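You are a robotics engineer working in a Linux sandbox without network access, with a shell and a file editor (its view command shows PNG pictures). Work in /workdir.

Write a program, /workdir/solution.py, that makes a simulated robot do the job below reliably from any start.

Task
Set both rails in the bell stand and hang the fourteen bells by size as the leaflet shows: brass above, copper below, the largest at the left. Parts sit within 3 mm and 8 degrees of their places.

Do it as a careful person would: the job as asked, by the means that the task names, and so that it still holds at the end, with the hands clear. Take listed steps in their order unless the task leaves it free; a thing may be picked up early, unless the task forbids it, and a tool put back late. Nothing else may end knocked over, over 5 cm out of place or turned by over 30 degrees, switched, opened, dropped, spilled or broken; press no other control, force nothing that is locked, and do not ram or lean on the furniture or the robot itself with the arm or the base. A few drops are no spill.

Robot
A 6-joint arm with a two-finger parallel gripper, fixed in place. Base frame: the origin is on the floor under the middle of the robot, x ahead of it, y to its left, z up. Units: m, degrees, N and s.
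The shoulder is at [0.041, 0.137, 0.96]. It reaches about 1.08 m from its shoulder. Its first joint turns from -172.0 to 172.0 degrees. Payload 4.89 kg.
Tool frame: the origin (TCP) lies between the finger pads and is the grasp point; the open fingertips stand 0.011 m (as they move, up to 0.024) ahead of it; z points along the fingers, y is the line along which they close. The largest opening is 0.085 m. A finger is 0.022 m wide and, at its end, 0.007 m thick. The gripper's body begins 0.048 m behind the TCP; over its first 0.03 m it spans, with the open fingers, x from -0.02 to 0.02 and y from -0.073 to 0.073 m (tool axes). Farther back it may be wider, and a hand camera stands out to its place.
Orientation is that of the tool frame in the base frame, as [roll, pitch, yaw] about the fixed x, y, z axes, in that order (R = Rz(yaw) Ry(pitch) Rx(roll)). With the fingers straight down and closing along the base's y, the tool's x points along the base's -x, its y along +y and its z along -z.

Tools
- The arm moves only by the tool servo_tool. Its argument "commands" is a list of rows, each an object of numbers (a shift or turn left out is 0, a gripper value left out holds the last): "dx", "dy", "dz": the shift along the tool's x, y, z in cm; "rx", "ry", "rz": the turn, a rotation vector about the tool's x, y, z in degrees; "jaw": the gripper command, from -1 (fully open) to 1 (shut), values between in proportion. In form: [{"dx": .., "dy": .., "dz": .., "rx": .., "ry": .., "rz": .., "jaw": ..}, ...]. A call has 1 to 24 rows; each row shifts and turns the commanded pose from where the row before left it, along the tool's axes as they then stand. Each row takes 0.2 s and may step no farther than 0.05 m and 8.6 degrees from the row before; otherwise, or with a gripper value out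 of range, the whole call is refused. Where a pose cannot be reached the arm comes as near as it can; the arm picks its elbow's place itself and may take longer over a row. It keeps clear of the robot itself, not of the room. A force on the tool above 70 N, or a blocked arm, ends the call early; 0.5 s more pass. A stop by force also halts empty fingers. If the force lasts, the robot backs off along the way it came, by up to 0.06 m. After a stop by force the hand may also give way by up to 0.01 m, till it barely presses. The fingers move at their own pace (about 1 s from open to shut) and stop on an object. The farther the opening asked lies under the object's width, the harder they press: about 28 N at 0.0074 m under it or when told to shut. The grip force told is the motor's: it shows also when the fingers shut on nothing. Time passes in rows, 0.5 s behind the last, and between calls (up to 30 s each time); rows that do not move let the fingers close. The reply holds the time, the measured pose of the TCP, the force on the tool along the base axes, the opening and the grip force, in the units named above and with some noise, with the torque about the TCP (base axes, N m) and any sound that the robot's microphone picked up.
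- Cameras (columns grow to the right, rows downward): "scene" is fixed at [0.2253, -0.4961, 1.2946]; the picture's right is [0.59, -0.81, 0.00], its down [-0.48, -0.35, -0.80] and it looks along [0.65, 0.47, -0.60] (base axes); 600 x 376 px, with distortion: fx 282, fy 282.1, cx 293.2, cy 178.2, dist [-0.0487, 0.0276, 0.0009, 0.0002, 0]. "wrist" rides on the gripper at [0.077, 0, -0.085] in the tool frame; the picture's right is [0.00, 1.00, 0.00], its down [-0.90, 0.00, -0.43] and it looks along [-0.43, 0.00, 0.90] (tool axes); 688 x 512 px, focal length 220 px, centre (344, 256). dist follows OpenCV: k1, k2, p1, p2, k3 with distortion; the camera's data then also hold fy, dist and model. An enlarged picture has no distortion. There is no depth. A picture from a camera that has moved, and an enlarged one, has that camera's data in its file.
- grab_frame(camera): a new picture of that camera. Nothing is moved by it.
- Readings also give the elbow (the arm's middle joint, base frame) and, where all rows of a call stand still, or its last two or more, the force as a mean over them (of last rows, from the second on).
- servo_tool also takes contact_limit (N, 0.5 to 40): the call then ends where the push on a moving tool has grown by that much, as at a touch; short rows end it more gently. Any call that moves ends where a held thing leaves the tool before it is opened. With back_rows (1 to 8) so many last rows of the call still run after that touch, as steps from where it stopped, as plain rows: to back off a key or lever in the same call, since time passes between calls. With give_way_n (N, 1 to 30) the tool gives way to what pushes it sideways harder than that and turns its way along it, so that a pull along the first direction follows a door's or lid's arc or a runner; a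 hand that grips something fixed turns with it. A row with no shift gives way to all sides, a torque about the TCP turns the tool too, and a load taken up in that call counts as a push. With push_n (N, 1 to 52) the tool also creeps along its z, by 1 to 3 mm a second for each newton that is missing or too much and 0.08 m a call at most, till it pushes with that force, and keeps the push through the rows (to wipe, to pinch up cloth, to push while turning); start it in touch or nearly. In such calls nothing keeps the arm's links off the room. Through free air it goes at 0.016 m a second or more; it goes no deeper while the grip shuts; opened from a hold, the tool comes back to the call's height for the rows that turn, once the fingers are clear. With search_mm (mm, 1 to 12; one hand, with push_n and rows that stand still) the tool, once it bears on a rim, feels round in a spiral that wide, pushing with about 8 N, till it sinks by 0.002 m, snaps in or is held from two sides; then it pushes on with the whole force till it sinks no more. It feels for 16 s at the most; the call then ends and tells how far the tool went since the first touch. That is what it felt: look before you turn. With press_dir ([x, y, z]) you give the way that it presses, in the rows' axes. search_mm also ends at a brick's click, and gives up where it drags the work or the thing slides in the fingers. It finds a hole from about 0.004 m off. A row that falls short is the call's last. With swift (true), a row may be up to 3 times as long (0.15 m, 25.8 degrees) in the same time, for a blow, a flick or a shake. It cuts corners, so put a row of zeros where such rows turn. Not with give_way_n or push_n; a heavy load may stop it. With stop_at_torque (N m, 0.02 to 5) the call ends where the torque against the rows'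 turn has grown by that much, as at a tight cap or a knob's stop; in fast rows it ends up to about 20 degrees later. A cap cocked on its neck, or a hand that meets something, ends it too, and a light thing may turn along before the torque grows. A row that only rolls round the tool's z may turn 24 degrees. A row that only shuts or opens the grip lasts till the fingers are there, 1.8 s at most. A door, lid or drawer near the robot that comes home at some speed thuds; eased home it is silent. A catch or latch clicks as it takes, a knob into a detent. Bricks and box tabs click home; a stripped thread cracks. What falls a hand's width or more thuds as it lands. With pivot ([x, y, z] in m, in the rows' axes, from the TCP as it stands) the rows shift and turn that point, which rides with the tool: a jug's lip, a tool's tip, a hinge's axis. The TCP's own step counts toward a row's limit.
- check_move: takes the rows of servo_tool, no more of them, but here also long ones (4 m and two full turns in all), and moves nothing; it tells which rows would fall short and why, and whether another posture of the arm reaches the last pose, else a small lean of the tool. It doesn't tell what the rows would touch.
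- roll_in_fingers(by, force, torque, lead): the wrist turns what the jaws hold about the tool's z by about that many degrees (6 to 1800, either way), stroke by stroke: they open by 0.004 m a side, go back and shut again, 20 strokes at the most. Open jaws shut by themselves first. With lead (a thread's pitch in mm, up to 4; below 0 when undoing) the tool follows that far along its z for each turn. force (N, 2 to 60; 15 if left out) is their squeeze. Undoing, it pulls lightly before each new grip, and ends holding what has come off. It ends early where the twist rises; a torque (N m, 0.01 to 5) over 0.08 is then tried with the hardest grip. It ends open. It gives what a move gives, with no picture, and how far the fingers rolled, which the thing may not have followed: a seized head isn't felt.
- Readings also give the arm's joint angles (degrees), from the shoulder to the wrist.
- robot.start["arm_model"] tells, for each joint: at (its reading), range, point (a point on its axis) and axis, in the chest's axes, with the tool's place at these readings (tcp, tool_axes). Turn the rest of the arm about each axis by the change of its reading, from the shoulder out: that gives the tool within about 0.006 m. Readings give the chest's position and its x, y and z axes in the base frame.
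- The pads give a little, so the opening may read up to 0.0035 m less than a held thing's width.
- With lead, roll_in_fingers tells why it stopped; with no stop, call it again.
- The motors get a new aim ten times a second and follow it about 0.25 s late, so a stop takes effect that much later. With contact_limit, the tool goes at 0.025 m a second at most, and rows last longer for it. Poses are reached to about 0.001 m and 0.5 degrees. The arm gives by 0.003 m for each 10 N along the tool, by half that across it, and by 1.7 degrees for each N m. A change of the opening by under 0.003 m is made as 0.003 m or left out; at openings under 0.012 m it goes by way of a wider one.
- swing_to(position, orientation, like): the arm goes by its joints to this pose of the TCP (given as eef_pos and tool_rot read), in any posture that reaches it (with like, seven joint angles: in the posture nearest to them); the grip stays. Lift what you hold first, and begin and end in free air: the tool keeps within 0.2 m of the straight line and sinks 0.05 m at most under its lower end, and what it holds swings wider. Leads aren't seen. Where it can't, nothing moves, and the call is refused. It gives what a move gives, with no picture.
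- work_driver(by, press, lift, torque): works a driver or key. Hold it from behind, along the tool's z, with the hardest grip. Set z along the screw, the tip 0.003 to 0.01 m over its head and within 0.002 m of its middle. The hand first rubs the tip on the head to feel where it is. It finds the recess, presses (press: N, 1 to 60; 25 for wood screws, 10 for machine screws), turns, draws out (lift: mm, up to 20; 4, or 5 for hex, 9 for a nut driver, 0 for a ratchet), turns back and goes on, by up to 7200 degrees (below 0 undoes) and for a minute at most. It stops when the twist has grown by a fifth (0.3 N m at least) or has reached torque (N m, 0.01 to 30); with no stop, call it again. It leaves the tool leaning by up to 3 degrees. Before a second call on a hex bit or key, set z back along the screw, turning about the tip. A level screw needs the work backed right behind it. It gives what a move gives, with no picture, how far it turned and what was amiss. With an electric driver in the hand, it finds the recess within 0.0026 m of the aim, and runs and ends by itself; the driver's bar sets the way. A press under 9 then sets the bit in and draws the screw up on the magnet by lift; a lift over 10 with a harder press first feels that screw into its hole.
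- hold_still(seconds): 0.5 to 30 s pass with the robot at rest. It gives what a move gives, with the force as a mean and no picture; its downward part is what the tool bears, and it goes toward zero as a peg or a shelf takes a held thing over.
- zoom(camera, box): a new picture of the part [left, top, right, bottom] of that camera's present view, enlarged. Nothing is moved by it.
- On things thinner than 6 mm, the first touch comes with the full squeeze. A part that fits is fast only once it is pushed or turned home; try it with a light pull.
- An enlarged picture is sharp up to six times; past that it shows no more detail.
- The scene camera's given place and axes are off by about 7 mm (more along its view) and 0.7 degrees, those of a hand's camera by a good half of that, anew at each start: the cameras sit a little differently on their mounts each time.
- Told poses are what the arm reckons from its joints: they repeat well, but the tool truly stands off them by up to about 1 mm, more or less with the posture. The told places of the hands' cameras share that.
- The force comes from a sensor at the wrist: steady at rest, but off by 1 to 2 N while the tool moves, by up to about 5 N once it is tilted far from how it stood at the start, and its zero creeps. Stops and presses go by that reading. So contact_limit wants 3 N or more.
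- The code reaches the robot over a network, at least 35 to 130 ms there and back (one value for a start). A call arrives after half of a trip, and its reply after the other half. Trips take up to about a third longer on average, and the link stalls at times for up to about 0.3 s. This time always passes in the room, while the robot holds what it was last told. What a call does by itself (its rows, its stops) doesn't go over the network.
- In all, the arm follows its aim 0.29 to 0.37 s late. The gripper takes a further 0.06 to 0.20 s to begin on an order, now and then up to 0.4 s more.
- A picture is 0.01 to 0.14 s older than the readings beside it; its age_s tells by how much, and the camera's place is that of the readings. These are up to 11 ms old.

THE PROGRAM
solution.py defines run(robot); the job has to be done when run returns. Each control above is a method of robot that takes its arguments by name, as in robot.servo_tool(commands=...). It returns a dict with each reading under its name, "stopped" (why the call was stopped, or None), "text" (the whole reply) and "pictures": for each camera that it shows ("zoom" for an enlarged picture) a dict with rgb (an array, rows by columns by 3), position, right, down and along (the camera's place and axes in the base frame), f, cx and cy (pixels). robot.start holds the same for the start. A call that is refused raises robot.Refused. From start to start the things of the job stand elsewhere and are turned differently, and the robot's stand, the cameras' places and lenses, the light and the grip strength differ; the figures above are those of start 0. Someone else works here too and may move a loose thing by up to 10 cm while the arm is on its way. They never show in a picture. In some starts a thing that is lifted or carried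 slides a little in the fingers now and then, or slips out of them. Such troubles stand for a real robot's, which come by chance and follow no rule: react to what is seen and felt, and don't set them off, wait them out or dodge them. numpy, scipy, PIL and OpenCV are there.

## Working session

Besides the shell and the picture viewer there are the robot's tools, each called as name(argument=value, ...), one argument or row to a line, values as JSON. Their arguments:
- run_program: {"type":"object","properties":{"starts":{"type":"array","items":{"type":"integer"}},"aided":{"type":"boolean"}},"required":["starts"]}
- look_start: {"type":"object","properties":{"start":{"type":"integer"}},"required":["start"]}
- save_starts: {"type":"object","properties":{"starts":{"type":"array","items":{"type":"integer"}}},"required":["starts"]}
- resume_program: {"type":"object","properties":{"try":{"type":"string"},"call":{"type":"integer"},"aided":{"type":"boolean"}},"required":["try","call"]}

Start 0 reads:
time: 0.0
eef_pos: [0.4058, 0.1826, 1.0691]
tool_rot: [-180.0, 0.0, 180.0]
force: [0.0, 0.0, 0.0]
ft_torque: [0.0, 0.0, 0.0]
gripper_width: 0.0853
grip_force: 0.1
joint angles: [7.8, -16.5, 0.0, 114.7, 98.3, 90.0, 7.8]
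elbow: [-0.061, -0.009, 1.367]
chest position: [-0.0001, 0.0, 0.9599]
chest axes: [[1.0, 0.0, 0.0], [0.0, 1.0, 0.0], [0.0, 0.0, 1.0]]
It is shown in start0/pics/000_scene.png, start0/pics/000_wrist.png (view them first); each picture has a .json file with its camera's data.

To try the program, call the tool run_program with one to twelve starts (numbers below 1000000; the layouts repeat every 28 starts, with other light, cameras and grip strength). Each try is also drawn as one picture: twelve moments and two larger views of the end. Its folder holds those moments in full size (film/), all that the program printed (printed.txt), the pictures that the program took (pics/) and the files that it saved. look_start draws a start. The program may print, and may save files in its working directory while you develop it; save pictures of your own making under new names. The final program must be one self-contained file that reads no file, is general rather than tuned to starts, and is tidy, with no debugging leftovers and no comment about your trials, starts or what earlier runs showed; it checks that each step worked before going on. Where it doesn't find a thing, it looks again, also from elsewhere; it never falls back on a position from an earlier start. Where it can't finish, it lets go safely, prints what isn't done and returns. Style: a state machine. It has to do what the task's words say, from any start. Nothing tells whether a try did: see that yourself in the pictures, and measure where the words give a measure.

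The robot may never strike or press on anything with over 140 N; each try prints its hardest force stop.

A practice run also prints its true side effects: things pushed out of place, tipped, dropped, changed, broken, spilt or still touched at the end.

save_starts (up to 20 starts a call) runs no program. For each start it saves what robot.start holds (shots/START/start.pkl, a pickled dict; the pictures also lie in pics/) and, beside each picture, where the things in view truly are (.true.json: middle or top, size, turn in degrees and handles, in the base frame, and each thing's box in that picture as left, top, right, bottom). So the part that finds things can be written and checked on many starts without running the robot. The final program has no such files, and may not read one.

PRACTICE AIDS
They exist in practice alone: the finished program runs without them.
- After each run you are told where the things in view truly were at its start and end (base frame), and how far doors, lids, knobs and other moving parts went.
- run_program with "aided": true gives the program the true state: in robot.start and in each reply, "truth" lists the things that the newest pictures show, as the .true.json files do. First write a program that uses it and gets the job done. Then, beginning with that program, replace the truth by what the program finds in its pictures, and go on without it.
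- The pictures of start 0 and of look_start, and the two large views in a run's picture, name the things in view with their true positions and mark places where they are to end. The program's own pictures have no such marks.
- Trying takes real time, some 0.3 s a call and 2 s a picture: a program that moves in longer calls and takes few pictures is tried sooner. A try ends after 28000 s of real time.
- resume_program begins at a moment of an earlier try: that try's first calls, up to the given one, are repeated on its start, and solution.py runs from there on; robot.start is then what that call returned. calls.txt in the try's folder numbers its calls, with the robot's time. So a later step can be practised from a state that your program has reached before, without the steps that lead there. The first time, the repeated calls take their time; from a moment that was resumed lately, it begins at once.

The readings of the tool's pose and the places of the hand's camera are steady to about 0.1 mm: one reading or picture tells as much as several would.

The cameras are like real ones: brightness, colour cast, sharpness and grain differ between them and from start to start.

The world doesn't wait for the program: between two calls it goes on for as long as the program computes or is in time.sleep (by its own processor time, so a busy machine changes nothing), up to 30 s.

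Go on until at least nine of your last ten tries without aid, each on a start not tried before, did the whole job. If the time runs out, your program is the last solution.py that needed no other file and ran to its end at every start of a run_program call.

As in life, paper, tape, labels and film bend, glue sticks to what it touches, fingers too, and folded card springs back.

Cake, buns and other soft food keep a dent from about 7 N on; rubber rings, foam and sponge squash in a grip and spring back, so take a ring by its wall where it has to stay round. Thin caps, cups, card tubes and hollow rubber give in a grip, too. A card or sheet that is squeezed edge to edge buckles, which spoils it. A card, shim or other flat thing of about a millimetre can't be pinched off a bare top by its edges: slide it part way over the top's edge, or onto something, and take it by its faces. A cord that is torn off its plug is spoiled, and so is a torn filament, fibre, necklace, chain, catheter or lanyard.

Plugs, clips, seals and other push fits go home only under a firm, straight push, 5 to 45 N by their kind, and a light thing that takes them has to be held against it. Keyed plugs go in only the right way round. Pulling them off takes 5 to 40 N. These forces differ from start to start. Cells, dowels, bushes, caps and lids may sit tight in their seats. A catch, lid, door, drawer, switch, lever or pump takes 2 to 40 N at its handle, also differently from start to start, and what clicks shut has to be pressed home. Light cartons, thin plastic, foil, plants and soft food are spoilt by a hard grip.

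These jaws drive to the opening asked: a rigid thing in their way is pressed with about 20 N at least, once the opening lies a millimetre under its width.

```bash
cd /workdir && ls -laR . | head -50 && cat start0/pics/*.json; nproc; free -g; python3 -V
```

```text
.:
total 16
drwxr-xr-x  4 agent agent 4096 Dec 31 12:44 .
drwxr-xr-x 22 root  root  4096 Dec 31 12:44 ..
drwxr-xr-x  2 agent agent 4096 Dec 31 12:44 pics
drwxr-xr-x  3 agent agent 4096 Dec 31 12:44 start0

./pics:
total 8
drwxr-xr-x 2 agent agent 4096 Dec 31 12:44 .
drwxr-xr-x 4 agent agent 4096 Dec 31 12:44 ..

./start0:
total 12
drwxr-xr-x 3 agent agent 4096 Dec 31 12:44 .
drwxr-xr-x 4 agent agent 4096 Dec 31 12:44 ..
drwxr-xr-x 2 agent agent 4096 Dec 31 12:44 pics

./start0/pics:
total 876
drwxr-xr-x 2 agent agent   4096 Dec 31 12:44 .
drwxr-xr-x 3 agent agent   4096 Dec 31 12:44 ..
-rw-r--r-- 1 agent agent    277 Jan  1  1970 000_scene.json
-rw-r--r-- 1 agent agent 380560 Jan  1  1970 000_scene.png
-rw-r--r-- 1 agent agent    194 Jan  1  1970 000_wrist.json
-rw-r--r-- 1 agent agent 497194 Jan  1  1970 000_wrist.png
{"position": [0.2253, -0.4961, 1.2946], "right": [0.5866, -0.8099, 0.0], "down": [-0.4822, -0.3493, -0.8034], "along": [0.6506, 0.4713, -0.5954], "f": 282.0, "cx": 293.2, "cy": 178.2, "fy": 282.1, "dist": [-0.0487, 0.0276, 0.0009, 0.0002, 0], "model": "radial", "age_s": 0.043}{"position": [0.3294, 0.1825, 1.1542], "right": [0.0002, 1.0, -0.0004], "down": [0.9025, -0.0, 0.4307], "along": [0.4307, -0.0005, -0.9025], "f": 219.6, "cx": 344.0, "cy": 256.0, "age_s": 0.033}2
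               total        used        free      shared  buff/cache   available
Mem:               3           0           3           0           0           3
Swap:              0           0           0
Python 3.13.15
```

View /workdir/start0/pics/000_scene.png

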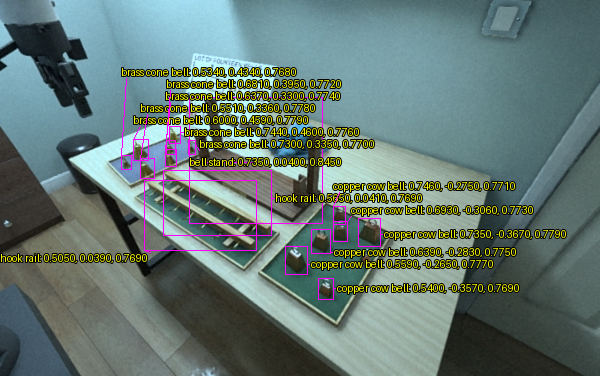

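View /workdir/start0/pics/000_wrist.png

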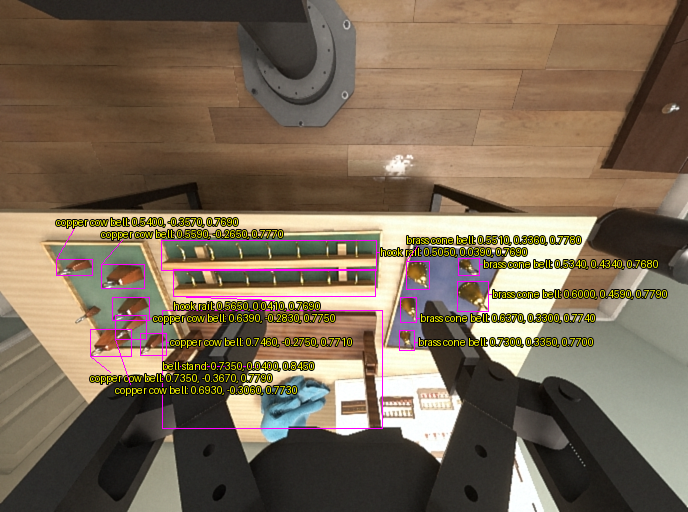

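save_starts(
  starts=[0,1,2,3,4,5,6,7,8,9,10,11,12,13,14,15,16,17,18,19],
)

```text
shots/0: start.pkl, pics/000_scene.true.json, pics/000_wrist.true.json
shots/1: start.pkl, pics/000_scene.true.json, pics/000_wrist.true.json
shots/2: start.pkl, pics/000_scene.true.json, pics/000_wrist.true.json
shots/3: start.pkl, pics/000_scene.true.json, pics/000_wrist.true.json
shots/4: start.pkl, pics/000_scene.true.json, pics/000_wrist.true.json
shots/5: start.pkl, pics/000_scene.true.json, pics/000_wrist.true.json
shots/6: start.pkl, pics/000_scene.true.json, pics/000_wrist.true.json
shots/7: start.pkl, pics/000_scene.true.json, pics/000_wrist.true.json
shots/8: start.pkl, pics/000_scene.true.json, pics/000_wrist.true.json
shots/9: start.pkl, pics/000_scene.true.json, pics/000_wrist.true.json
shots/10: start.pkl, pics/000_scene.true.json, pics/000_wrist.true.json
shots/11: start.pkl, pics/000_scene.true.json, pics/000_wrist.true.json
shots/12: start.pkl, pics/000_scene.true.json, pics/000_wrist.true.json
shots/13: start.pkl, pics/000_scene.true.json, pics/000_wrist.true.json
shots/14: start.pkl, pics/000_scene.true.json, pics/000_wrist.true.json
shots/15: start.pkl, pics/000_scene.true.json, pics/000_wrist.true.json
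shots/16: start.pkl, pics/000_scene.true.json, pics/000_wrist.true.json
shots/17: start.pkl, pics/000_scene.true.json, pics/000_wrist.true.json
shots/18: start.pkl, pics/000_scene.true.json, pics/000_wrist.true.json
shots/19: start.pkl, pics/000_scene.true.json, pics/000_wrist.true.json
```

look_start(
  start=1,
)

```text
time: 0.0
eef_pos: [0.4679, -0.2048, 1.0561]
tool_rot: [-179.9, -0.1, -179.9]
force: [0.0, 0.0, 0.0]
ft_torque: [0.0, 0.0, 0.0]
gripper_width: 0.0852
grip_force: 0.0
joint angles: [-43.7, -6.2, 0.0, 108.6, 102.3, 90.1, -43.8]
elbow: [0.0319, 0.0368, 1.382]
chest position: [-0.0, 0.0001, 0.9601]
chest axes: [[1.0, 0.0004, 0.0], [-0.0004, 1.0, 0.0], [0.0, 0.0, 1.0]]
pictures: runs/002_start1/pics/000_scene.png, runs/002_start1/pics/000_wrist.png
```

```bash
cd /workdir && ls -R shots/0 runs; cat shots/0/pics/000_scene.true.json; echo; python3 -c "
import pickle
d=pickle.load(open('shots/0/start.pkl','rb'))
for k,v in d.items():
    if k!='pictures': print(k,':',v)
for k,v in d['pictures'].items():
    print(k,{a:(b if a!='rgb' else b.shape) for a,b in v.items()})
"
```

```text
runs:
002_start1

runs/002_start1:
pics

runs/002_start1/pics:
000_scene.json
000_scene.png
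000_wrist.json
000_wrist.png

shots/0:
pics
start.pkl

shots/0/pics:
000_scene.json
000_scene.png
000_scene.true.json
000_wrist.json
000_wrist.png
000_wrist.true.json
{"time_s": 0.0, "things": [{"name": "bell stand", "centre": [0.735, 0.04, 0.845], "size": [0.44, 0.144, 0.211], "yaw": -90.0, "tilt": 0, "foot_top_z": [0.74, 0.951], "box": [189, 97, 322, 223]}, {"name": "hook rail", "centre": [0.505, 0.039, 0.769], "size": [0.41, 0.051, 0.022], "yaw": -88.0, "tilt": 0, "foot_top_z": [0.758, 0.78], "box": [144, 180, 256, 250]}, {"name": "hook rail", "centre": [0.565, 0.041, 0.769], "size": [0.41, 0.051, 0.022], "yaw": -88.0, "tilt": 0, "foot_top_z": [0.758, 0.78], "box": [163, 170, 271, 235]}, {"name": "brass cone bell", "centre": [0.6, 0.459, 0.779], "size": [0.048, 0.05, 0.067], "yaw": 66.0, "tilt": 0, "foot_top_z": [0.746, 0.813], "box": [133, 139, 148, 160]}, {"name": "brass cone bell", "centre": [0.551, 0.336, 0.778], "size": [0.044, 0.046, 0.063], "yaw": 46.0, "tilt": 0, "foot_top_z": [0.746, 0.809], "box": [140, 158, 154, 178]}, {"name": "brass cone bell", "centre": [0.744, 0.46, 0.776], "size": [0.04, 0.042, 0.059], "yaw": -99.0, "tilt": 0, "foot_top_z": [0.746, 0.805], "box": [169, 126, 180, 143]}, {"name": "brass cone bell", "centre": [0.637, 0.33, 0.774], "size": [0.036, 0.038, 0.056], "yaw": -163.0, "tilt": 0, "foot_top_z": [0.746, 0.802], "box": [165, 149, 176, 166]}, {"name": "brass cone bell", "centre": [0.681, 0.395, 0.772], "size": [0.032, 0.034, 0.052], "yaw": -96.0, "tilt": 0, "foot_top_z": [0.746, 0.798], "box": [166, 140, 175, 154]}, {"name": "brass cone bell", "centre": [0.73, 0.335, 0.77], "size": [0.028, 0.03, 0.048], "yaw": -96.0, "tilt": 0, "foot_top_z": [0.746, 0.794], "box": [188, 140, 195, 154]}, {"name": "brass cone bell", "centre": [0.534, 0.434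, 0.768], "size": [0.024, 0.026, 0.044], "yaw": 93.0, "tilt": 0, "foot_top_z": [0.746, 0.79], "box": [121, 155, 131, 169]}, {"name": "copper cow bell", "centre": [0.735, -0.367, 0.779], "size": [0.047, 0.033, 0.065], "yaw": -90.0, "tilt": 0, "foot_top_z": [0.746, 0.811], "box": [358, 218, 380, 246]}, {"name": "copper cow bell", "centre": [0.559, -0.265, 0.777], "size": [0.043, 0.031, 0.061], "yaw": -98.0, "tilt": 0, "foot_top_z": [0.746, 0.807], "box": [285, 246, 307, 274]}, {"name": "copper cow bell", "centre": [0.639, -0.283, 0.775], "size": [0.039, 0.028, 0.057], "yaw": -87.0, "tilt": 0, "foot_top_z": [0.746, 0.803], "box": [311, 229, 330, 253]}, {"name": "copper cow bell", "centre": [0.693, -0.306, 0.773], "size": [0.035, 0.025, 0.054], "yaw": -62.0, "tilt": 0, "foot_top_z": [0.746, 0.8], "box": [333, 221, 347, 241]}, {"name": "copper cow bell", "centre": [0.746, -0.275, 0.771], "size": [0.031, 0.022, 0.05], "yaw": -76.0, "tilt": 0, "foot_top_z": [0.746, 0.796], "box": [333, 206, 345, 224]}, {"name": "copper cow bell", "centre": [0.54, -0.357, 0.769], "size": [0.027, 0.019, 0.046], "yaw": -90.0, "tilt": 0, "foot_top_z": [0.746, 0.792], "box": [318, 278, 333, 299]}]}
stopped : None
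text : time: 0.0
eef_pos: [0.4058, 0.1826, 1.0691]
tool_rot: [-180.0, 0.0, 180.0]
force: [0.0, 0.0, 0.0]
ft_torque: [0.0, 0.0, 0.0]
gripper_width: 0.0853
grip_force: 0.1
joint angles: [7.8, -16.5, 0.0, 114.7, 98.3, 90.0, 7.8]
elbow: [-0.061, -0.009, 1.367]
chest position: [-0.0001, 0.0, 0.9599]
chest axes: [[1.0, 0.0, 0.0], [0.0, 1.0, 0.0], [0.0, 0.0, 1.0]]
time : 0.0
eef_pos : [0.4058, 0.1826, 1.0691]
tool_rot : [-180.0, 0.0, 180.0]
force : [0.0, 0.0, 0.0]
ft_torque : [0.0, 0.0, 0.0]
gripper_width : 0.0853
grip_force : 0.1
joint angles : [7.8, -16.5, 0.0, 114.7, 98.3, 90.0, 7.8]
elbow : [-0.061, -0.009, 1.367]
chest position : [-0.0001, 0.0, 0.9599]
chest axes : [[1.0, 0.0, 0.0], [0.0, 1.0, 0.0], [0.0, 0.0, 1.0]]
arm_model : {'at': [7.82, -16.51, 0.0, 114.75, 98.28, 90.03, 7.78], 'range': [[-170.0, 170.0], [-95.0, 112.0], [0.0, 0.0], [2.0, 164.0], [-66.0, 273.0], [-170.0, 170.0], [-175.0, 175.0]], 'point': [[0.06, 0.0, 0.0], [0.0412, 0.1367, 0.0], [0.0412, 0.1367, 0.0], [-0.0606, -0.0095, 0.4075], [0.3237, 0.0433, 0.3513], [0.3064, 0.1691, 0.3513], [0.4056, 0.1827, 0.2514]], 'axis': [[0.0, 0.0, 1.0], [-0.1361, 0.9907, 0.0], [0.0, 0.0, 0.0], [-0.1361, 0.9907, 0.0], [0.1361, -0.9907, 0.0], [-0.9907, -0.1361, -0.0007], [0.0008, -0.0004, -1.0]], 'slides': [False, False, False, False, False, False, False], 'tcp': [0.4057, 0.1826, 0.1093], 'tool_axes': [[-1.0, -0.0006, -0.0008], [-0.0006, 1.0, -0.0004], [0.0008, -0.0004, -1.0]]}
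scene {'position': array([ 0.2253, -0.4961,  1.2946]), 'right': array([ 0.5866, -0.8099,  0.    ]), 'down': array([-0.4822, -0.3493, -0.8034]), 'along': array([ 0.6506,  0.4713, -0.5954]), 'f': 282.0, 'cx': 293.2, 'cy': 178.2, 'fy': 282.1, 'dist': array([-0.0487,  0.0276,  0.0009,  0.0002,  0.    ]), 'model': 'radial', 'age_s': 0.043, 'rgb': (376, 600, 3)}
wrist {'position': array([0.3294, 0.1825, 1.1542]), 'right': array([ 2.e-04,  1.e+00, -4.e-04]), 'down': array([ 0.9025, -0.    ,  0.4307]), 'along': array([ 4.307e-01, -5.000e-04, -9.025e-01]), 'f': 219.6, 'cx': 344.0, 'cy': 256.0, 'age_s': 0.033, 'rgb': (512, 688, 3)}
```

View /workdir/runs/002_start1/pics/000_scene.png

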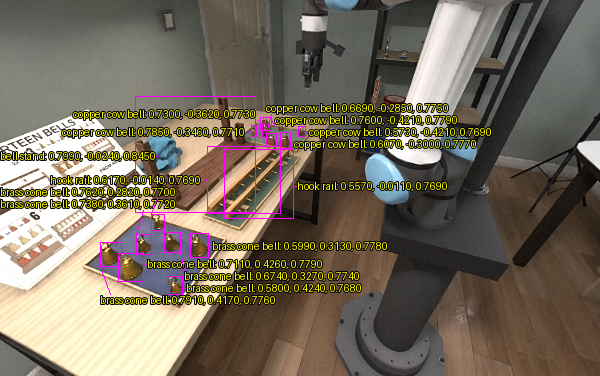

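save_starts(
  starts=[20,21,22,23,24,25,26,27,28,29,30,31,56,57],
)

```text
shots/20: start.pkl, pics/000_scene.true.json, pics/000_wrist.true.json
shots/21: start.pkl, pics/000_scene.true.json, pics/000_wrist.true.json
shots/22: start.pkl, pics/000_scene.true.json, pics/000_wrist.true.json
shots/23: start.pkl, pics/000_scene.true.json, pics/000_wrist.true.json
shots/24: start.pkl, pics/000_scene.true.json, pics/000_wrist.true.json
shots/25: start.pkl, pics/000_scene.true.json, pics/000_wrist.true.json
shots/26: start.pkl, pics/000_scene.true.json, pics/000_wrist.true.json
shots/27: start.pkl, pics/000_scene.true.json, pics/000_wrist.true.json
shots/28: start.pkl, pics/000_scene.true.json, pics/000_wrist.true.json
shots/29: start.pkl, pics/000_scene.true.json, pics/000_wrist.true.json
shots/30: start.pkl, pics/000_scene.true.json, pics/000_wrist.true.json
shots/31: start.pkl, pics/000_scene.true.json, pics/000_wrist.true.json
shots/56: start.pkl, pics/000_scene.true.json, pics/000_wrist.true.json
shots/57: start.pkl, pics/000_scene.true.json, pics/000_wrist.true.json
```

```bash
cd /workdir && cat > tab.py <<'E'
import json,pickle,glob,numpy as np,os
for s in sorted(int(x) for x in os.listdir('shots')):
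    d=pickle.load(open(f'shots/{s}/start.pkl','rb'))
    th={}
    for c in('scene','wrist'):
        for t in json.load(open(f'shots/{s}/pics/000_{c}.true.json'))['things']:
            th[(t['name'],tuple(t['centre']))]=t
    th=list(th.values())
    st=[t for t in th if t['name']=='bell stand'][0]
    print(s,'eef',d['eef_pos'],d['tool_rot'],'cam',d['pictures']['scene']['position'],d['pictures']['scene']['f'],d['pictures']['wrist']['f'],'chest',d['chest position'][2])
    print('   stand',st['centre'],st['size'],st['yaw'],st['foot_top_z'],'rails',[(t['centre'],t['size'],t['yaw']) for t in th if t['name']=='hook rail'])
    for n in sorted(set(t['name'] for t in th)-{'bell stand','hook rail'}):
        b=[t for t in th if t['name']==n]
        c=np.array([t['centre'] for t in b])
        print('   ',n,len(b),c.min(0)[:2],c.max(0)[:2],[t['yaw'] for t in b],[t['size'][0] for t in b])
E
python3 tab.py
```

```text
0 eef [0.4058, 0.1826, 1.0691] [-180.0, 0.0, 180.0] cam [ 0.2253 -0.4961  1.2946] 282.0 219.6 chest 0.9599
   stand [0.735, 0.04, 0.845] [0.44, 0.144, 0.211] -90.0 [0.74, 0.951] rails [([0.505, 0.039, 0.769], [0.41, 0.051, 0.022], -88.0), ([0.565, 0.041, 0.769], [0.41, 0.051, 0.022], -88.0)]
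    brass cone bell 7 [0.534 0.33 ] [0.744 0.46 ] [66.0, 46.0, -99.0, -163.0, -96.0, -96.0, 93.0] [0.048, 0.044, 0.04, 0.036, 0.032, 0.028, 0.024]
    copper cow bell 6 [ 0.54  -0.367] [ 0.746 -0.265] [-90.0, -98.0, -87.0, -62.0, -76.0, -90.0] [0.047, 0.043, 0.039, 0.035, 0.031, 0.027]
1 eef [0.4679, -0.2048, 1.0561] [-179.9, -0.1, -179.9] cam [0.2224 0.6437 1.2948] 265.8 219.6 chest 0.9601
   stand [0.799, -0.024, 0.845] [0.44, 0.144, 0.211] -91.0 [0.74, 0.951] rails [([0.557, -0.011, 0.769], [0.41, 0.051, 0.022], -93.0), ([0.617, -0.014, 0.769], [0.41, 0.051, 0.022], -93.0)]
    brass cone bell 7 [0.58  0.282] [0.791 0.426] [46.0, -89.0, -89.0, 7.0, -89.0, -135.0, -126.0] [0.048, 0.044, 0.04, 0.036, 0.032, 0.028, 0.024]
    copper cow bell 6 [ 0.573 -0.421] [ 0.785 -0.285] [149.0, 92.0, 12.0, -90.0, 113.0, -123.0] [0.047, 0.043, 0.039, 0.035, 0.031, 0.027]
2 eef [0.387, 0.275, 1.0302] [179.9, -0.1, -179.9] cam [ 0.4019 -0.4954  1.2931] 215.9 219.6 chest 0.9601
   stand [0.791, -0.099, 0.845] [0.44, 0.144, 0.211] -94.0 [0.74, 0.951] rails [([0.567, -0.089, 0.769], [0.41, 0.051, 0.022], -88.0), ([0.627, -0.088, 0.769], [0.41, 0.051, 0.022], -88.0)]
    brass cone bell 7 [0.58  0.179] [0.794 0.315] [-92.0, -71.0, -38.0, 54.0, -92.0, -92.0, -92.0] [0.048, 0.044, 0.04, 0.036, 0.032, 0.028, 0.024]
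    copper cow bell 6 [ 0.594 -0.525] [ 0.813 -0.396] [-55.0, -88.0, -28.0, -168.0, -107.0, -88.0] [0.047, 0.043, 0.039, 0.035, 0.031, 0.027]
3 eef [0.5366, 0.3236, 1.04] [180.0, 0.0, -180.0] cam [ 0.0539 -0.6441  1.4554] 329.6 219.6 chest 0.9602
   stand [0.792, -0.052, 0.845] [0.44, 0.144, 0.211] -88.0 [0.74, 0.951] rails [([0.561, -0.075, 0.769], [0.41, 0.051, 0.022], -89.0), ([0.621, -0.074, 0.769], [0.41, 0.051, 0.022], -89.0)]
    brass cone bell 7 [0.588 0.241] [0.786 0.363] [-84.0, -84.0, 73.0, -173.0, -84.0, 146.0, -84.0] [0.048, 0.044, 0.04, 0.036, 0.032, 0.028, 0.024]
    copper cow bell 6 [ 0.61  -0.467] [ 0.785 -0.357] [-90.0, -102.0, -179.0, -90.0, -90.0, -71.0] [0.047, 0.043, 0.039, 0.035, 0.031, 0.027]
4 eef [0.4935, -0.2408, 1.1069] [-179.8, -0.1, -179.8] cam [0.0559 0.6448 1.2971] 281.4 219.6 chest 0.96
   stand [0.948, -0.017, 0.845] [0.44, 0.144, 0.211] -86.0 [0.74, 0.951] rails [([0.703, -0.019, 0.769], [0.41, 0.051, 0.022], -89.0), ([0.763, -0.019, 0.769], [0.41, 0.051, 0.022], -89.0)]
    brass cone bell 7 [0.729 0.28 ] [0.957 0.404] [-178.0, -88.0, -114.0, -88.0, -88.0, 113.0, 129.0] [0.048, 0.044, 0.04, 0.036, 0.032, 0.028, 0.024]
    copper cow bell 6 [ 0.743 -0.417] [ 0.958 -0.302] [-90.0, 167.0, -142.0, 127.0, 158.0, -90.0] [0.047, 0.043, 0.039, 0.035, 0.031, 0.027]
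5 eef [0.5428, -0.1396, 1.1094] [-180.0, 0.1, -180.0] cam [ 0.4004 -0.6434  1.2948] 295.0 219.6 chest 0.9599
   stand [0.935, -0.01, 0.845] [0.44, 0.144, 0.211] -90.0 [0.74, 0.951] rails [([0.716, -0.019, 0.769], [0.41, 0.051, 0.022], -87.0), ([0.776, -0.016, 0.769], [0.41, 0.051, 0.022], -87.0)]
    brass cone bell 7 [0.74  0.282] [0.938 0.415] [-90.0, -90.0, 33.0, -90.0, -90.0, -90.0, -90.0] [0.048, 0.044, 0.04, 0.036, 0.032, 0.028, 0.024]
    copper cow bell 6 [ 0.712 -0.418] [ 0.926 -0.309] [-73.0, -83.0, -26.0, -83.0, 173.0, -87.0] [0.047, 0.043, 0.039, 0.035, 0.031, 0.027]
6 eef [0.4445, 0.2212, 1.0148] [-180.0, 0.0, 180.0] cam [ 0.2246 -0.6455  1.4545] 305.9 219.6 chest 0.96
   stand [0.885, 0.04, 0.845] [0.44, 0.144, 0.211] -90.0 [0.74, 0.951] rails [([0.636, 0.007, 0.76], [0.41, 0.051, 0.022], -94.0), ([0.727, 0.04, 0.769], [0.41, 0.051, 0.022], -90.0)]
    brass cone bell 7 [0.666 0.332] [0.962 0.463] [164.0, -42.0, -169.0, -90.0, -90.0, -90.0, -180.0] [0.048, 0.044, 0.04, 0.036, 0.032, 0.028, 0.024]
    copper cow bell 6 [ 0.666 -0.367] [ 0.908 -0.267] [-90.0, 149.0, -40.0, -90.0, -10.0, 44.0] [0.047, 0.043, 0.039, 0.035, 0.031, 0.027]
7 eef [0.5568, 0.1536, 1.0357] [180.0, 0.0, 180.0] cam [ 0.053  -0.4932  1.2961] 243.8 219.6 chest 0.96
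   stand [0.737, 0.051, 0.845] [0.44, 0.144, 0.211] -89.0 [0.74, 0.951] rails [([0.519, 0.03, 0.769], [0.41, 0.051, 0.022], -94.0), ([0.579, 0.026, 0.769], [0.41, 0.051, 0.022], -94.0)]
    brass cone bell 7 [0.537 0.325] [0.822 0.446] [-49.0, 55.0, 179.0, -120.0, -3.0, -89.0, -89.0] [0.048, 0.044, 0.04, 0.036, 0.032, 0.028, 0.024]
    copper cow bell 6 [ 0.54  -0.367] [ 0.735 -0.256] [-90.0, -90.0, 95.0, -90.0, -90.0, -90.0] [0.047, 0.043, 0.039, 0.035, 0.031, 0.027]
8 eef [0.559, 0.0381, 1.0553] [-180.0, 0.0, -180.0] cam [ 0.0542 -0.644   1.296 ] 324.4 219.6 chest 0.9599
   stand [0.835, -0.007, 0.845] [0.44, 0.144, 0.211] -95.0 [0.74, 0.951] rails [([0.592, -0.001, 0.769], [0.41, 0.051, 0.022], -90.0), ([0.652, 0.0, 0.769], [0.41, 0.051, 0.022], -90.0)]
    brass cone bell 7 [0.64  0.282] [0.835 0.41 ] [-90.0, 36.0, 12.0, -90.0, -90.0, -90.0, -90.0] [0.048, 0.044, 0.04, 0.036, 0.032, 0.028, 0.024]
    copper cow bell 6 [ 0.61 -0.41] [ 0.82  -0.279] [-88.0, -88.0, 173.0, -88.0, -153.0, -88.0] [0.047, 0.043, 0.039, 0.035, 0.031, 0.027]
9 eef [0.4752, -0.1531, 1.0608] [-179.5, 0.2, -179.8] cam [0.2259 0.4982 1.4542] 279.7 219.6 chest 0.9599
   stand [0.789, -0.053, 0.845] [0.44, 0.144, 0.211] -92.0 [0.74, 0.951] rails [([0.567, -0.057, 0.769], [0.41, 0.051, 0.022], -88.0), ([0.627, -0.055, 0.769], [0.41, 0.051, 0.022], -88.0)]
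    brass cone bell 7 [0.526 0.237] [0.791 0.362] [80.0, -90.0, -64.0, -4.0, -90.0, -90.0, 151.0] [0.048, 0.044, 0.04, 0.036, 0.032, 0.028, 0.024]
    copper cow bell 6 [ 0.567 -0.484] [ 0.732 -0.344] [164.0, -93.0, 50.0, -5.0, 68.0, -28.0] [0.047, 0.043, 0.039, 0.035, 0.031, 0.027]
10 eef [0.4398, 0.4304, 1.0422] [-180.0, 0.0, -180.0] cam [ 0.4038 -0.4951  1.2937] 308.6 219.6 chest 0.9599
   stand [0.845, -0.002, 0.845] [0.44, 0.144, 0.211] -92.0 [0.74, 0.951] rails [([0.618, -0.018, 0.769], [0.41, 0.051, 0.022], -88.0), ([0.678, -0.016, 0.769], [0.41, 0.051, 0.022], -88.0)]
    brass cone bell 7 [0.64  0.298] [0.851 0.404] [175.0, -94.0, -163.0, 56.0, -94.0, 159.0, -138.0] [0.048, 0.044, 0.04, 0.036, 0.032, 0.028, 0.024]
    copper cow bell 6 [ 0.622 -0.417] [ 0.835 -0.302] [-90.0, 35.0, -90.0, -90.0, -90.0, -90.0] [0.047, 0.043, 0.039, 0.035, 0.031, 0.027]
11 eef [0.536, 0.1629, 1.072] [179.9, 0.0, -179.9] cam [ 0.2246 -0.4949  1.2952] 275.2 219.6 chest 0.9599
   stand [0.785, 0.037, 0.845] [0.44, 0.144, 0.211] -92.0 [0.74, 0.951] rails [([0.566, 0.047, 0.769], [0.41, 0.051, 0.022], -92.0), ([0.626, 0.045, 0.769], [0.41, 0.051, 0.022], -92.0)]
    brass cone bell 7 [0.561 0.331] [0.875 0.472] [84.0, -87.0, -98.0, -84.0, -87.0, 57.0, -19.0] [0.048, 0.044, 0.04, 0.036, 0.032, 0.028, 0.024]
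    copper cow bell 6 [ 0.575 -0.365] [ 0.774 -0.237] [-88.0, -88.0, 58.0, -88.0, 9.0, 58.0] [0.047, 0.043, 0.039, 0.035, 0.031, 0.027]
12 eef [0.5549, 0.0754, 1.0739] [-179.9, 0.0, 180.0] cam [ 0.4021 -0.4943  1.2941] 255.7 219.6 chest 0.96
   stand [0.898, -0.001, 0.845] [0.44, 0.144, 0.211] -93.0 [0.74, 0.951] rails [([0.666, -0.013, 0.769], [0.41, 0.051, 0.022], -88.0), ([0.726, -0.011, 0.769], [0.41, 0.051, 0.022], -88.0)]
    brass cone bell 7 [0.668 0.265] [0.894 0.404] [-90.0, -1.0, -90.0, -153.0, -90.0, -151.0, 141.0] [0.048, 0.044, 0.04, 0.036, 0.032, 0.028, 0.024]
    copper cow bell 6 [ 0.688 -0.424] [ 0.856 -0.281] [39.0, -106.0, -111.0, -90.0, -169.0, 145.0] [0.047, 0.043, 0.039, 0.035, 0.031, 0.027]
13 eef [0.5413, -0.0557, 1.0908] [180.0, 0.0, -179.8] cam [0.2237 0.6441 1.2952] 258.2 219.6 chest 0.96
   stand [0.748, 0.03, 0.845] [0.44, 0.144, 0.211] -90.0 [0.74, 0.951] rails [([0.518, 0.042, 0.769], [0.41, 0.051, 0.022], -89.0), ([0.578, 0.042, 0.769], [0.41, 0.051, 0.022], -89.0)]
    brass cone bell 7 [0.541 0.342] [0.754 0.462] [-175.0, -94.0, 128.0, -94.0, -21.0, -94.0, -69.0] [0.048, 0.044, 0.04, 0.036, 0.032, 0.028, 0.024]
    copper cow bell 6 [ 0.544 -0.368] [ 0.739 -0.25 ] [-87.0, -6.0, 174.0, -87.0, 41.0, -87.0] [0.047, 0.043, 0.039, 0.035, 0.031, 0.027]
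14 eef [0.5839, -0.1091, 1.0933] [-180.0, 0.0, -180.0] cam [ 0.0541 -0.6439  1.2956] 269.6 219.6 chest 0.9601
   stand [0.735, -0.06, 0.845] [0.44, 0.144, 0.211] -90.0 [0.74, 0.951] rails [([0.5, -0.051, 0.769], [0.41, 0.051, 0.022], -93.0), ([0.56, -0.054, 0.769], [0.41, 0.051, 0.022], -93.0)]
    brass cone bell 7 [0.54  0.236] [0.742 0.359] [-93.0, -93.0, -93.0, 89.0, -167.0, 40.0, 92.0] [0.048, 0.044, 0.04, 0.036, 0.032, 0.028, 0.024]
    copper cow bell 6 [ 0.554 -0.487] [ 0.752 -0.358] [139.0, -164.0, -92.0, -92.0, -92.0, -92.0] [0.047, 0.043, 0.039, 0.035, 0.031, 0.027]
15 eef [0.4891, -0.2458, 1.0249] [-180.0, 0.0, -180.0] cam [0.2257 0.4984 1.4539] 258.8 219.6 chest 0.96
   stand [0.836, -0.097, 0.845] [0.44, 0.144, 0.211] -92.0 [0.74, 0.951] rails [([0.608, -0.114, 0.769], [0.41, 0.051, 0.022], -92.0), ([0.668, -0.116, 0.769], [0.41, 0.051, 0.022], -92.0)]
    brass cone bell 7 [0.608 0.185] [0.826 0.331] [-89.0, 37.0, 94.0, -16.0, -89.0, -89.0, -62.0] [0.048, 0.044, 0.04, 0.036, 0.032, 0.028, 0.024]
    copper cow bell 6 [ 0.696 -0.533] [ 0.858 -0.396] [-53.0, -91.0, 82.0, -90.0, -90.0, 157.0] [0.047, 0.043, 0.039, 0.035, 0.031, 0.027]
16 eef [0.5471, -0.272, 1.1042] [-180.0, -0.1, -179.8] cam [ 0.0533 -0.6437  1.2951] 318.6 219.6 chest 0.96
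   stand [0.785, 0.04, 0.845] [0.44, 0.144, 0.211] -90.0 [0.74, 0.951] rails [([0.549, 0.031, 0.769], [0.41, 0.051, 0.022], -90.0), ([0.609, 0.031, 0.769], [0.41, 0.051, 0.022], -90.0)]
    brass cone bell 7 [0.59  0.328] [0.785 0.463] [-71.0, -86.0, 149.0, 99.0, -86.0, -86.0, -108.0] [0.048, 0.044, 0.04, 0.036, 0.032, 0.028, 0.024]
    copper cow bell 6 [ 0.616 -0.371] [ 0.814 -0.257] [-89.0, -111.0, -89.0, -178.0, -89.0, 11.0] [0.047, 0.043, 0.039, 0.035, 0.031, 0.027]
17 eef [0.548, 0.0383, 1.0742] [180.0, 0.0, -180.0] cam [0.2255 0.4963 1.2947] 317.3 219.6 chest 0.96
   stand [0.842, 0.001, 0.845] [0.44, 0.144, 0.211] -88.0 [0.74, 0.951] rails [([0.605, 0.002, 0.769], [0.41, 0.051, 0.022], -88.0), ([0.665, 0.004, 0.769], [0.41, 0.051, 0.022], -88.0)]
    brass cone bell 7 [0.63  0.298] [0.843 0.427] [14.0, -86.0, 97.0, -86.0, -86.0, -65.0, -2.0] [0.048, 0.044, 0.04, 0.036, 0.032, 0.028, 0.024]
    copper cow bell 6 [ 0.64  -0.417] [ 0.835 -0.29 ] [-90.0, -90.0, -151.0, -90.0, -90.0, -90.0] [0.047, 0.043, 0.039, 0.035, 0.031, 0.027]
18 eef [0.5605, -0.1113, 1.0989] [179.9, 0.0, -179.9] cam [ 0.4041 -0.4955  1.2936] 277.9 219.6 chest 0.9599
   stand [0.885, -0.057, 0.845] [0.44, 0.144, 0.211] -86.0 [0.74, 0.951] rails [([0.652, -0.069, 0.769], [0.41, 0.051, 0.022], -89.0), ([0.712, -0.068, 0.769], [0.41, 0.051, 0.022], -89.0)]
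    brass cone bell 7 [0.605 0.23 ] [0.863 0.356] [74.0, -93.0, 178.0, 7.0, -93.0, -149.0, 0.0] [0.048, 0.044, 0.04, 0.036, 0.032, 0.028, 0.024]
    copper cow bell 6 [ 0.687 -0.465] [ 0.885 -0.358] [-86.0, -16.0, -86.0, -86.0, -140.0, 25.0] [0.047, 0.043, 0.039, 0.035, 0.031, 0.027]
19 eef [0.3359, 0.3143, 1.0818] [180.0, 0.0, -180.0] cam [ 0.0559 -0.4953  1.2961] 267.8 219.6 chest 0.9599
   stand [0.79, 0.044, 0.845] [0.44, 0.144, 0.211] -88.0 [0.74, 0.951] rails [([0.562, 0.035, 0.769], [0.41, 0.051, 0.022], -90.0), ([0.622, 0.036, 0.769], [0.41, 0.051, 0.022], -90.0)]
    brass cone bell 7 [0.561 0.321] [0.857 0.455] [-90.0, -90.0, -152.0, 39.0, -90.0, -125.0, 135.0] [0.048, 0.044, 0.04, 0.036, 0.032, 0.028, 0.024]
    copper cow bell 6 [ 0.611 -0.39 ] [ 0.812 -0.253] [-30.0, -167.0, -95.0, -95.0, -95.0, -123.0] [0.047, 0.043, 0.039, 0.035, 0.031, 0.027]
20 eef [0.5709, -0.2757, 1.0887] [179.9, -0.2, -179.7] cam [0.2248 0.4945 1.2959] 247.7 219.6 chest 0.9601
   stand [0.896, -0.018, 0.845] [0.44, 0.144, 0.211] -90.0 [0.74, 0.951] rails [([0.657, -0.021, 0.769], [0.41, 0.051, 0.022], -87.0), ([0.717, -0.017, 0.769], [0.41, 0.051, 0.022], -87.0)]
    brass cone bell 7 [0.69  0.283] [0.885 0.397] [40.0, -90.0, -90.0, 133.0, -90.0, -90.0, -90.0] [0.048, 0.044, 0.04, 0.036, 0.032, 0.028, 0.024]
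    copper cow bell 6 [ 0.705 -0.419] [ 0.901 -0.293] [0.0, 2.0, 35.0, -90.0, -108.0, -139.0] [0.047, 0.043, 0.039, 0.035, 0.031, 0.027]
21 eef [0.5179, 0.2145, 1.0084] [-180.0, 0.0, -180.0] cam [ 0.4041 -0.6455  1.2941] 272.3 219.6 chest 0.9601
   stand [0.785, -0.06, 0.845] [0.44, 0.144, 0.211] -90.0 [0.74, 0.951] rails [([0.525, -0.08, 0.759], [0.41, 0.051, 0.022], -95.0), ([0.627, -0.052, 0.769], [0.41, 0.051, 0.022], -95.0)]
    brass cone bell 7 [0.581 0.231] [0.781 0.366] [87.0, 40.0, -168.0, -32.0, -91.0, 173.0, -118.0] [0.048, 0.044, 0.04, 0.036, 0.032, 0.028, 0.024]
    copper cow bell 6 [ 0.585 -0.471] [ 0.806 -0.365] [-92.0, -92.0, 126.0, 8.0, -90.0, -92.0] [0.047, 0.043, 0.039, 0.035, 0.031, 0.027]
22 eef [0.5602, -0.019, 1.0603] [180.0, 0.0, -180.0] cam [0.4059 0.6462 1.2949] 301.8 219.6 chest 0.9601
   stand [0.892, 0.03, 0.845] [0.44, 0.144, 0.211] -89.0 [0.74, 0.951] rails [([0.64, 0.026, 0.769], [0.41, 0.051, 0.022], -91.0), ([0.7, 0.025, 0.769], [0.41, 0.051, 0.022], -91.0)]
    brass cone bell 7 [0.69  0.332] [0.885 0.466] [-170.0, -90.0, -134.0, -90.0, -90.0, -90.0, -90.0] [0.048, 0.044, 0.04, 0.036, 0.032, 0.028, 0.024]
    copper cow bell 6 [ 0.694 -0.367] [ 0.885 -0.245] [-90.0, -4.0, -90.0, -90.0, -90.0, 7.0] [0.047, 0.043, 0.039, 0.035, 0.031, 0.027]
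23 eef [0.5214, 0.2921, 1.0672] [180.0, 0.0, -180.0] cam [ 0.0558 -0.6463  1.2951] 305.1 219.6 chest 0.96
   stand [0.885, 0.083, 0.845] [0.44, 0.144, 0.211] -89.0 [0.74, 0.951] rails [([0.657, 0.094, 0.769], [0.41, 0.051, 0.022], -89.0), ([0.74, 0.04, 0.767], [0.41, 0.051, 0.022], -85.0)]
    brass cone bell 7 [0.669 0.387] [0.973 0.521] [98.0, -90.0, -116.0, 6.0, -90.0, -90.0, -129.0] [0.048, 0.044, 0.04, 0.036, 0.032, 0.028, 0.024]
    copper cow bell 6 [ 0.69  -0.317] [ 0.885 -0.207] [-90.0, -90.0, -22.0, -90.0, -90.0, 154.0] [0.047, 0.043, 0.039, 0.035, 0.031, 0.027]
24 eef [0.5322, 0.1755, 1.0402] [-180.0, 0.0, 180.0] cam [0.0578 0.5002 1.4568] 249.5 219.6 chest 0.9601
   stand [0.941, -0.009, 0.845] [0.44, 0.144, 0.211] -87.0 [0.74, 0.951] rails [([0.702, 0.0, 0.769], [0.41, 0.051, 0.022], -89.0), ([0.762, 0.001, 0.769], [0.41, 0.051, 0.022], -89.0)]
    brass cone bell 7 [0.71  0.282] [1.017 0.418] [134.0, 25.0, 86.0, 124.0, -115.0, -91.0, 122.0] [0.048, 0.044, 0.04, 0.036, 0.032, 0.028, 0.024]
    copper cow bell 6 [ 0.706 -0.421] [ 0.933 -0.307] [-90.0, -90.0, -90.0, 76.0, -24.0, -164.0] [0.047, 0.043, 0.039, 0.035, 0.031, 0.027]
25 eef [0.4493, 0.3849, 1.043] [-179.9, 0.0, -179.9] cam [ 0.4032 -0.6439  1.2952] 293.9 219.6 chest 0.9599
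   stand [0.935, 0.04, 0.845] [0.44, 0.144, 0.211] -90.0 [0.74, 0.951] rails [([0.717, 0.053, 0.769], [0.41, 0.051, 0.022], -92.0), ([0.777, 0.051, 0.769], [0.41, 0.051, 0.022], -92.0)]
    brass cone bell 7 [0.74  0.337] [1.004 0.453] [-90.0, -90.0, 31.0, -73.0, 28.0, -90.0, 41.0] [0.048, 0.044, 0.04, 0.036, 0.032, 0.028, 0.024]
    copper cow bell 6 [ 0.724 -0.366] [ 0.941 -0.228] [-85.0, 112.0, -45.0, 61.0, -24.0, -85.0] [0.047, 0.043, 0.039, 0.035, 0.031, 0.027]
26 eef [0.5917, 0.0351, 1.0223] [179.9, 0.0, -179.9] cam [ 0.4046 -0.4966  1.2937] 297.5 219.6 chest 0.9599
   stand [0.786, -0.059, 0.845] [0.44, 0.144, 0.211] -92.0 [0.74, 0.951] rails [([0.556, -0.068, 0.769], [0.41, 0.051, 0.022], -90.0), ([0.616, -0.069, 0.769], [0.41, 0.051, 0.022], -90.0)]
    brass cone bell 7 [0.595 0.244] [0.867 0.364] [-92.0, 164.0, -125.0, -92.0, 90.0, -92.0, -92.0] [0.048, 0.044, 0.04, 0.036, 0.032, 0.028, 0.024]
    copper cow bell 6 [ 0.59  -0.479] [ 0.76 -0.35] [-144.0, 169.0, 116.0, -90.0, -39.0, -90.0] [0.047, 0.043, 0.039, 0.035, 0.031, 0.027]
27 eef [0.4303, -0.3487, 1.0009] [180.0, 0.0, -180.0] cam [0.2256 0.4965 1.2947] 289.8 219.6 chest 0.96
   stand [0.785, -0.016, 0.845] [0.44, 0.144, 0.211] -96.0 [0.74, 0.951] rails [([0.547, -0.016, 0.769], [0.41, 0.051, 0.022], -90.0), ([0.607, -0.016, 0.769], [0.41, 0.051, 0.022], -90.0)]
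    brass cone bell 7 [0.59  0.282] [0.785 0.415] [-90.0, -90.0, -51.0, -90.0, -90.0, -90.0, 121.0] [0.048, 0.044, 0.04, 0.036, 0.032, 0.028, 0.024]
    copper cow bell 6 [ 0.595 -0.421] [ 0.8   -0.307] [-92.0, -173.0, -173.0, -92.0, -92.0, -41.0] [0.047, 0.043, 0.039, 0.035, 0.031, 0.027]
28 eef [0.3211, 0.3524, 1.0045] [180.0, 0.0, 179.9] cam [ 0.0557 -0.4948  1.297 ] 250.7 219.6 chest 0.9602
   stand [0.735, 0.04, 0.845] [0.44, 0.144, 0.211] -90.0 [0.74, 0.951] rails [([0.505, 0.039, 0.769], [0.41, 0.051, 0.022], -88.0), ([0.565, 0.041, 0.769], [0.41, 0.051, 0.022], -88.0)]
    brass cone bell 7 [0.534 0.33 ] [0.744 0.46 ] [66.0, 46.0, -99.0, -163.0, -96.0, -96.0, 93.0] [0.048, 0.044, 0.04, 0.036, 0.032, 0.028, 0.024]
    copper cow bell 6 [ 0.54  -0.367] [ 0.746 -0.265] [-90.0, -98.0, -87.0, -62.0, -76.0, -90.0] [0.047, 0.043, 0.039, 0.035, 0.031, 0.027]
29 eef [0.6014, -0.1941, 1.0177] [-179.9, 0.0, 180.0] cam [0.4011 0.4951 1.4531] 302.9 219.6 chest 0.96
   stand [0.799, -0.024, 0.845] [0.44, 0.144, 0.211] -91.0 [0.74, 0.951] rails [([0.557, -0.011, 0.769], [0.41, 0.051, 0.022], -93.0), ([0.617, -0.014, 0.769], [0.41, 0.051, 0.022], -93.0)]
    brass cone bell 7 [0.58  0.282] [0.791 0.426] [46.0, -89.0, -89.0, 7.0, -89.0, -135.0, -126.0] [0.048, 0.044, 0.04, 0.036, 0.032, 0.028, 0.024]
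    copper cow bell 6 [ 0.573 -0.421] [ 0.785 -0.285] [149.0, 92.0, 12.0, -90.0, 113.0, -123.0] [0.047, 0.043, 0.039, 0.035, 0.031, 0.027]
30 eef [0.3618, -0.3883, 1.0151] [179.9, -0.1, -179.9] cam [0.2224 0.4954 1.4532] 284.8 219.6 chest 0.96
   stand [0.791, -0.099, 0.845] [0.44, 0.144, 0.211] -94.0 [0.74, 0.951] rails [([0.567, -0.089, 0.769], [0.41, 0.051, 0.022], -88.0), ([0.627, -0.088, 0.769], [0.41, 0.051, 0.022], -88.0)]
    brass cone bell 7 [0.58  0.179] [0.794 0.315] [-92.0, -71.0, -38.0, 54.0, -92.0, -92.0, -92.0] [0.048, 0.044, 0.04, 0.036, 0.032, 0.028, 0.024]
    copper cow bell 6 [ 0.594 -0.525] [ 0.813 -0.396] [-55.0, -88.0, -28.0, -168.0, -107.0, -88.0] [0.047, 0.043, 0.039, 0.035, 0.031, 0.027]
31 eef [0.5961, -0.146, 1.0571] [180.0, 0.0, -179.9] cam [0.402  0.4942 1.2941] 305.1 219.6 chest 0.9599
   stand [0.792, -0.052, 0.845] [0.44, 0.144, 0.211] -88.0 [0.74, 0.951] rails [([0.561, -0.075, 0.769], [0.41, 0.051, 0.022], -89.0), ([0.621, -0.074, 0.769], [0.41, 0.051, 0.022], -89.0)]
    brass cone bell 7 [0.587 0.241] [0.786 0.363] [-84.0, -84.0, 73.0, -173.0, -84.0, 146.0, -84.0] [0.048, 0.044, 0.04, 0.036, 0.032, 0.028, 0.024]
    copper cow bell 6 [ 0.61  -0.467] [ 0.785 -0.357] [-90.0, -102.0, -179.0, -90.0, -90.0, -71.0] [0.047, 0.043, 0.039, 0.035, 0.031, 0.027]
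56 eef [0.4482, -0.1742, 1.0519] [180.0, -0.1, -179.9] cam [0.0539 0.4954 1.4541] 310.0 219.6 chest 0.9599
   stand [0.735, 0.04, 0.845] [0.44, 0.144, 0.211] -90.0 [0.74, 0.951] rails [([0.505, 0.039, 0.769], [0.41, 0.051, 0.022], -88.0), ([0.565, 0.041, 0.769], [0.41, 0.051, 0.022], -88.0)]
    brass cone bell 7 [0.534 0.33 ] [0.744 0.46 ] [66.0, 46.0, -99.0, -163.0, -96.0, -96.0, 93.0] [0.048, 0.044, 0.04, 0.036, 0.032, 0.028, 0.024]
    copper cow bell 6 [ 0.54  -0.367] [ 0.746 -0.265] [-90.0, -98.0, -87.0, -62.0, -76.0, -90.0] [0.047, 0.043, 0.039, 0.035, 0.031, 0.027]
57 eef [0.3736, -0.3069, 1.1085] [-180.0, 0.0, 179.9] cam [0.2244 0.6451 1.4547] 329.2 219.6 chest 0.9599
   stand [0.799, -0.024, 0.845] [0.44, 0.144, 0.211] -91.0 [0.74, 0.951] rails [([0.557, -0.011, 0.769], [0.41, 0.051, 0.022], -93.0), ([0.617, -0.014, 0.769], [0.41, 0.051, 0.022], -93.0)]
    brass cone bell 7 [0.58  0.282] [0.791 0.426] [46.0, -89.0, -89.0, 7.0, -89.0, -135.0, -126.0] [0.048, 0.044, 0.04, 0.036, 0.032, 0.028, 0.024]
    copper cow bell 6 [ 0.573 -0.421] [ 0.785 -0.285] [149.0, 92.0, 12.0, -90.0, 113.0, -123.0] [0.047, 0.043, 0.039, 0.035, 0.031, 0.027]
```

```bash
cd /workdir && mkdir -p dev && cat > dev/base.py <<'E'
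import numpy as np, cv2, pickle
from scipy.spatial.transform import Rotation as Rot

def rot_of(r): return Rot.from_euler('xyz', r['tool_rot'], degrees=True).as_matrix()
def Rz(a): return Rot.from_euler('z', a, degrees=True).as_matrix()
def Ry(a): return Rot.from_euler('y', a, degrees=True).as_matrix()
def Rx(a): return Rot.from_euler('x', a, degrees=True).as_matrix()
DOWN = np.diag([-1., 1., -1.])

class Arm:
    def __init__(s, robot):
        s.r = robot; s.last = robot.start; s.n=0
    @property
    def p(s): return np.array(s.last['eef_pos'])
    @property
    def R(s): return rot_of(s.last)
    def rows(s, p0, R0, p, R, step=0.045, ang=8.):
        rv = Rot.from_matrix(R0.T @ R).as_rotvec()
        n = max(1, int(np.ceil(max(np.linalg.norm(p-p0)/step, np.degrees(np.linalg.norm(rv))/ang))))
        out = []
        for i in range(n):
            Ri = R0 @ Rot.from_rotvec(rv*i/n).as_matrix()
            d = Ri.T @ (p-p0)/n*100; a = np.degrees(rv)/n
            out.append(dict(dx=d[0], dy=d[1], dz=d[2], rx=a[0], ry=a[1], rz=a[2]))
        return out
    def go(s, p, R=None, jaw=None, step=0.045, **kw):
        R = s.R if R is None else R
        rows = s.rows(s.p, s.R, np.array(p, float), R, step)
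        if jaw is not None: rows[0]['jaw'] = jaw
        for i in range(0, len(rows), 24):
            s.last = s.r.servo_tool(commands=[{k: float(v) for k, v in r.items()} for r in rows[i:i+24]], **kw)
            if s.last['stopped']: print('STOP', s.last['stopped']); break
        return s.last
    def save(s, name, pic):
        pickle.dump(dict(pic=pic, last={k:v for k,v in s.last.items() if k!='pictures'}), open(f'{name}.pkl', 'wb'))
E
cat dev/base.py > solution.py; cat >> solution.py <<'E'
def run(robot):
    a = Arm(robot)
    print([m for m in dir(robot) if not m.startswith('_')])
    r=robot.zoom(camera='scene', box=[180,40,330,140]); print(r['text']); print({k:(v if k!='rgb' else v.shape) for k,v in r['pictures']['zoom'].items()})
    r=robot.zoom(camera='scene', box=[130,90,340,260])
    r=a.go([0.62,0.04,1.05], Ry(-0)@DOWN); print(r['text'], r['pictures'].keys())
    r=robot.grab_frame(camera='wrist'); print(r['text'])
    r=a.go([0.75,0.28,1.05], Ry(-10)@DOWN); print(r['text'])
    r=robot.grab_frame(camera='wrist')
    r=robot.zoom(camera='wrist', box=[200,100,490,360]); print(r['text']); print({k:(v if k!='rgb' else v.shape) for k,v in r['pictures']['zoom'].items()})
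    r=a.go([0.55,0.04,1.05], Ry(-30)@DOWN); print(r['text'])
    r=a.go([0.58,0.04,0.92], Ry(-40)@DOWN); print(r['text'])
    r=robot.grab_frame(camera='wrist')
    r=robot.zoom(camera='wrist', box=[0,0,688,512]);print({k:(v if k!='rgb' else v.shape) for k,v in r['pictures']['zoom'].items()})
    r=robot.zoom(camera='wrist', box=[100,150,300,350])
    r=robot.zoom(camera='wrist', box=[400,150,600,350])
    r=a.go([0.55,0.04,0.86], DOWN); print(r['text'])
    r=robot.grab_frame(camera='wrist')
    r=a.go([0.55,0.2,0.83], DOWN); print(r['text'])
    r=robot.grab_frame(camera='wrist')
    r=robot.zoom(camera='wrist', box=[250,130,500,330])
    r=a.go([0.55,0.2,0.88], DOWN)
    r=a.go([0.62,0.39,0.88], DOWN); print(r['text'])
    r=robot.grab_frame(camera='wrist')
    r=robot.zoom(camera='wrist', box=[220,130,470,370])
    r=a.go([0.55,0.2,0.88], DOWN)
    r=a.go([0.55,-0.3,0.88], DOWN)
    r=a.go([0.64,-0.32,0.88], DOWN); print(r['text'])
    r=robot.grab_frame(camera='wrist'); print(r.get('truth'))
    r=robot.zoom(camera='wrist', box=[220,130,470,370]); print(r.get('truth'))
E
```

```text
(no output)
```

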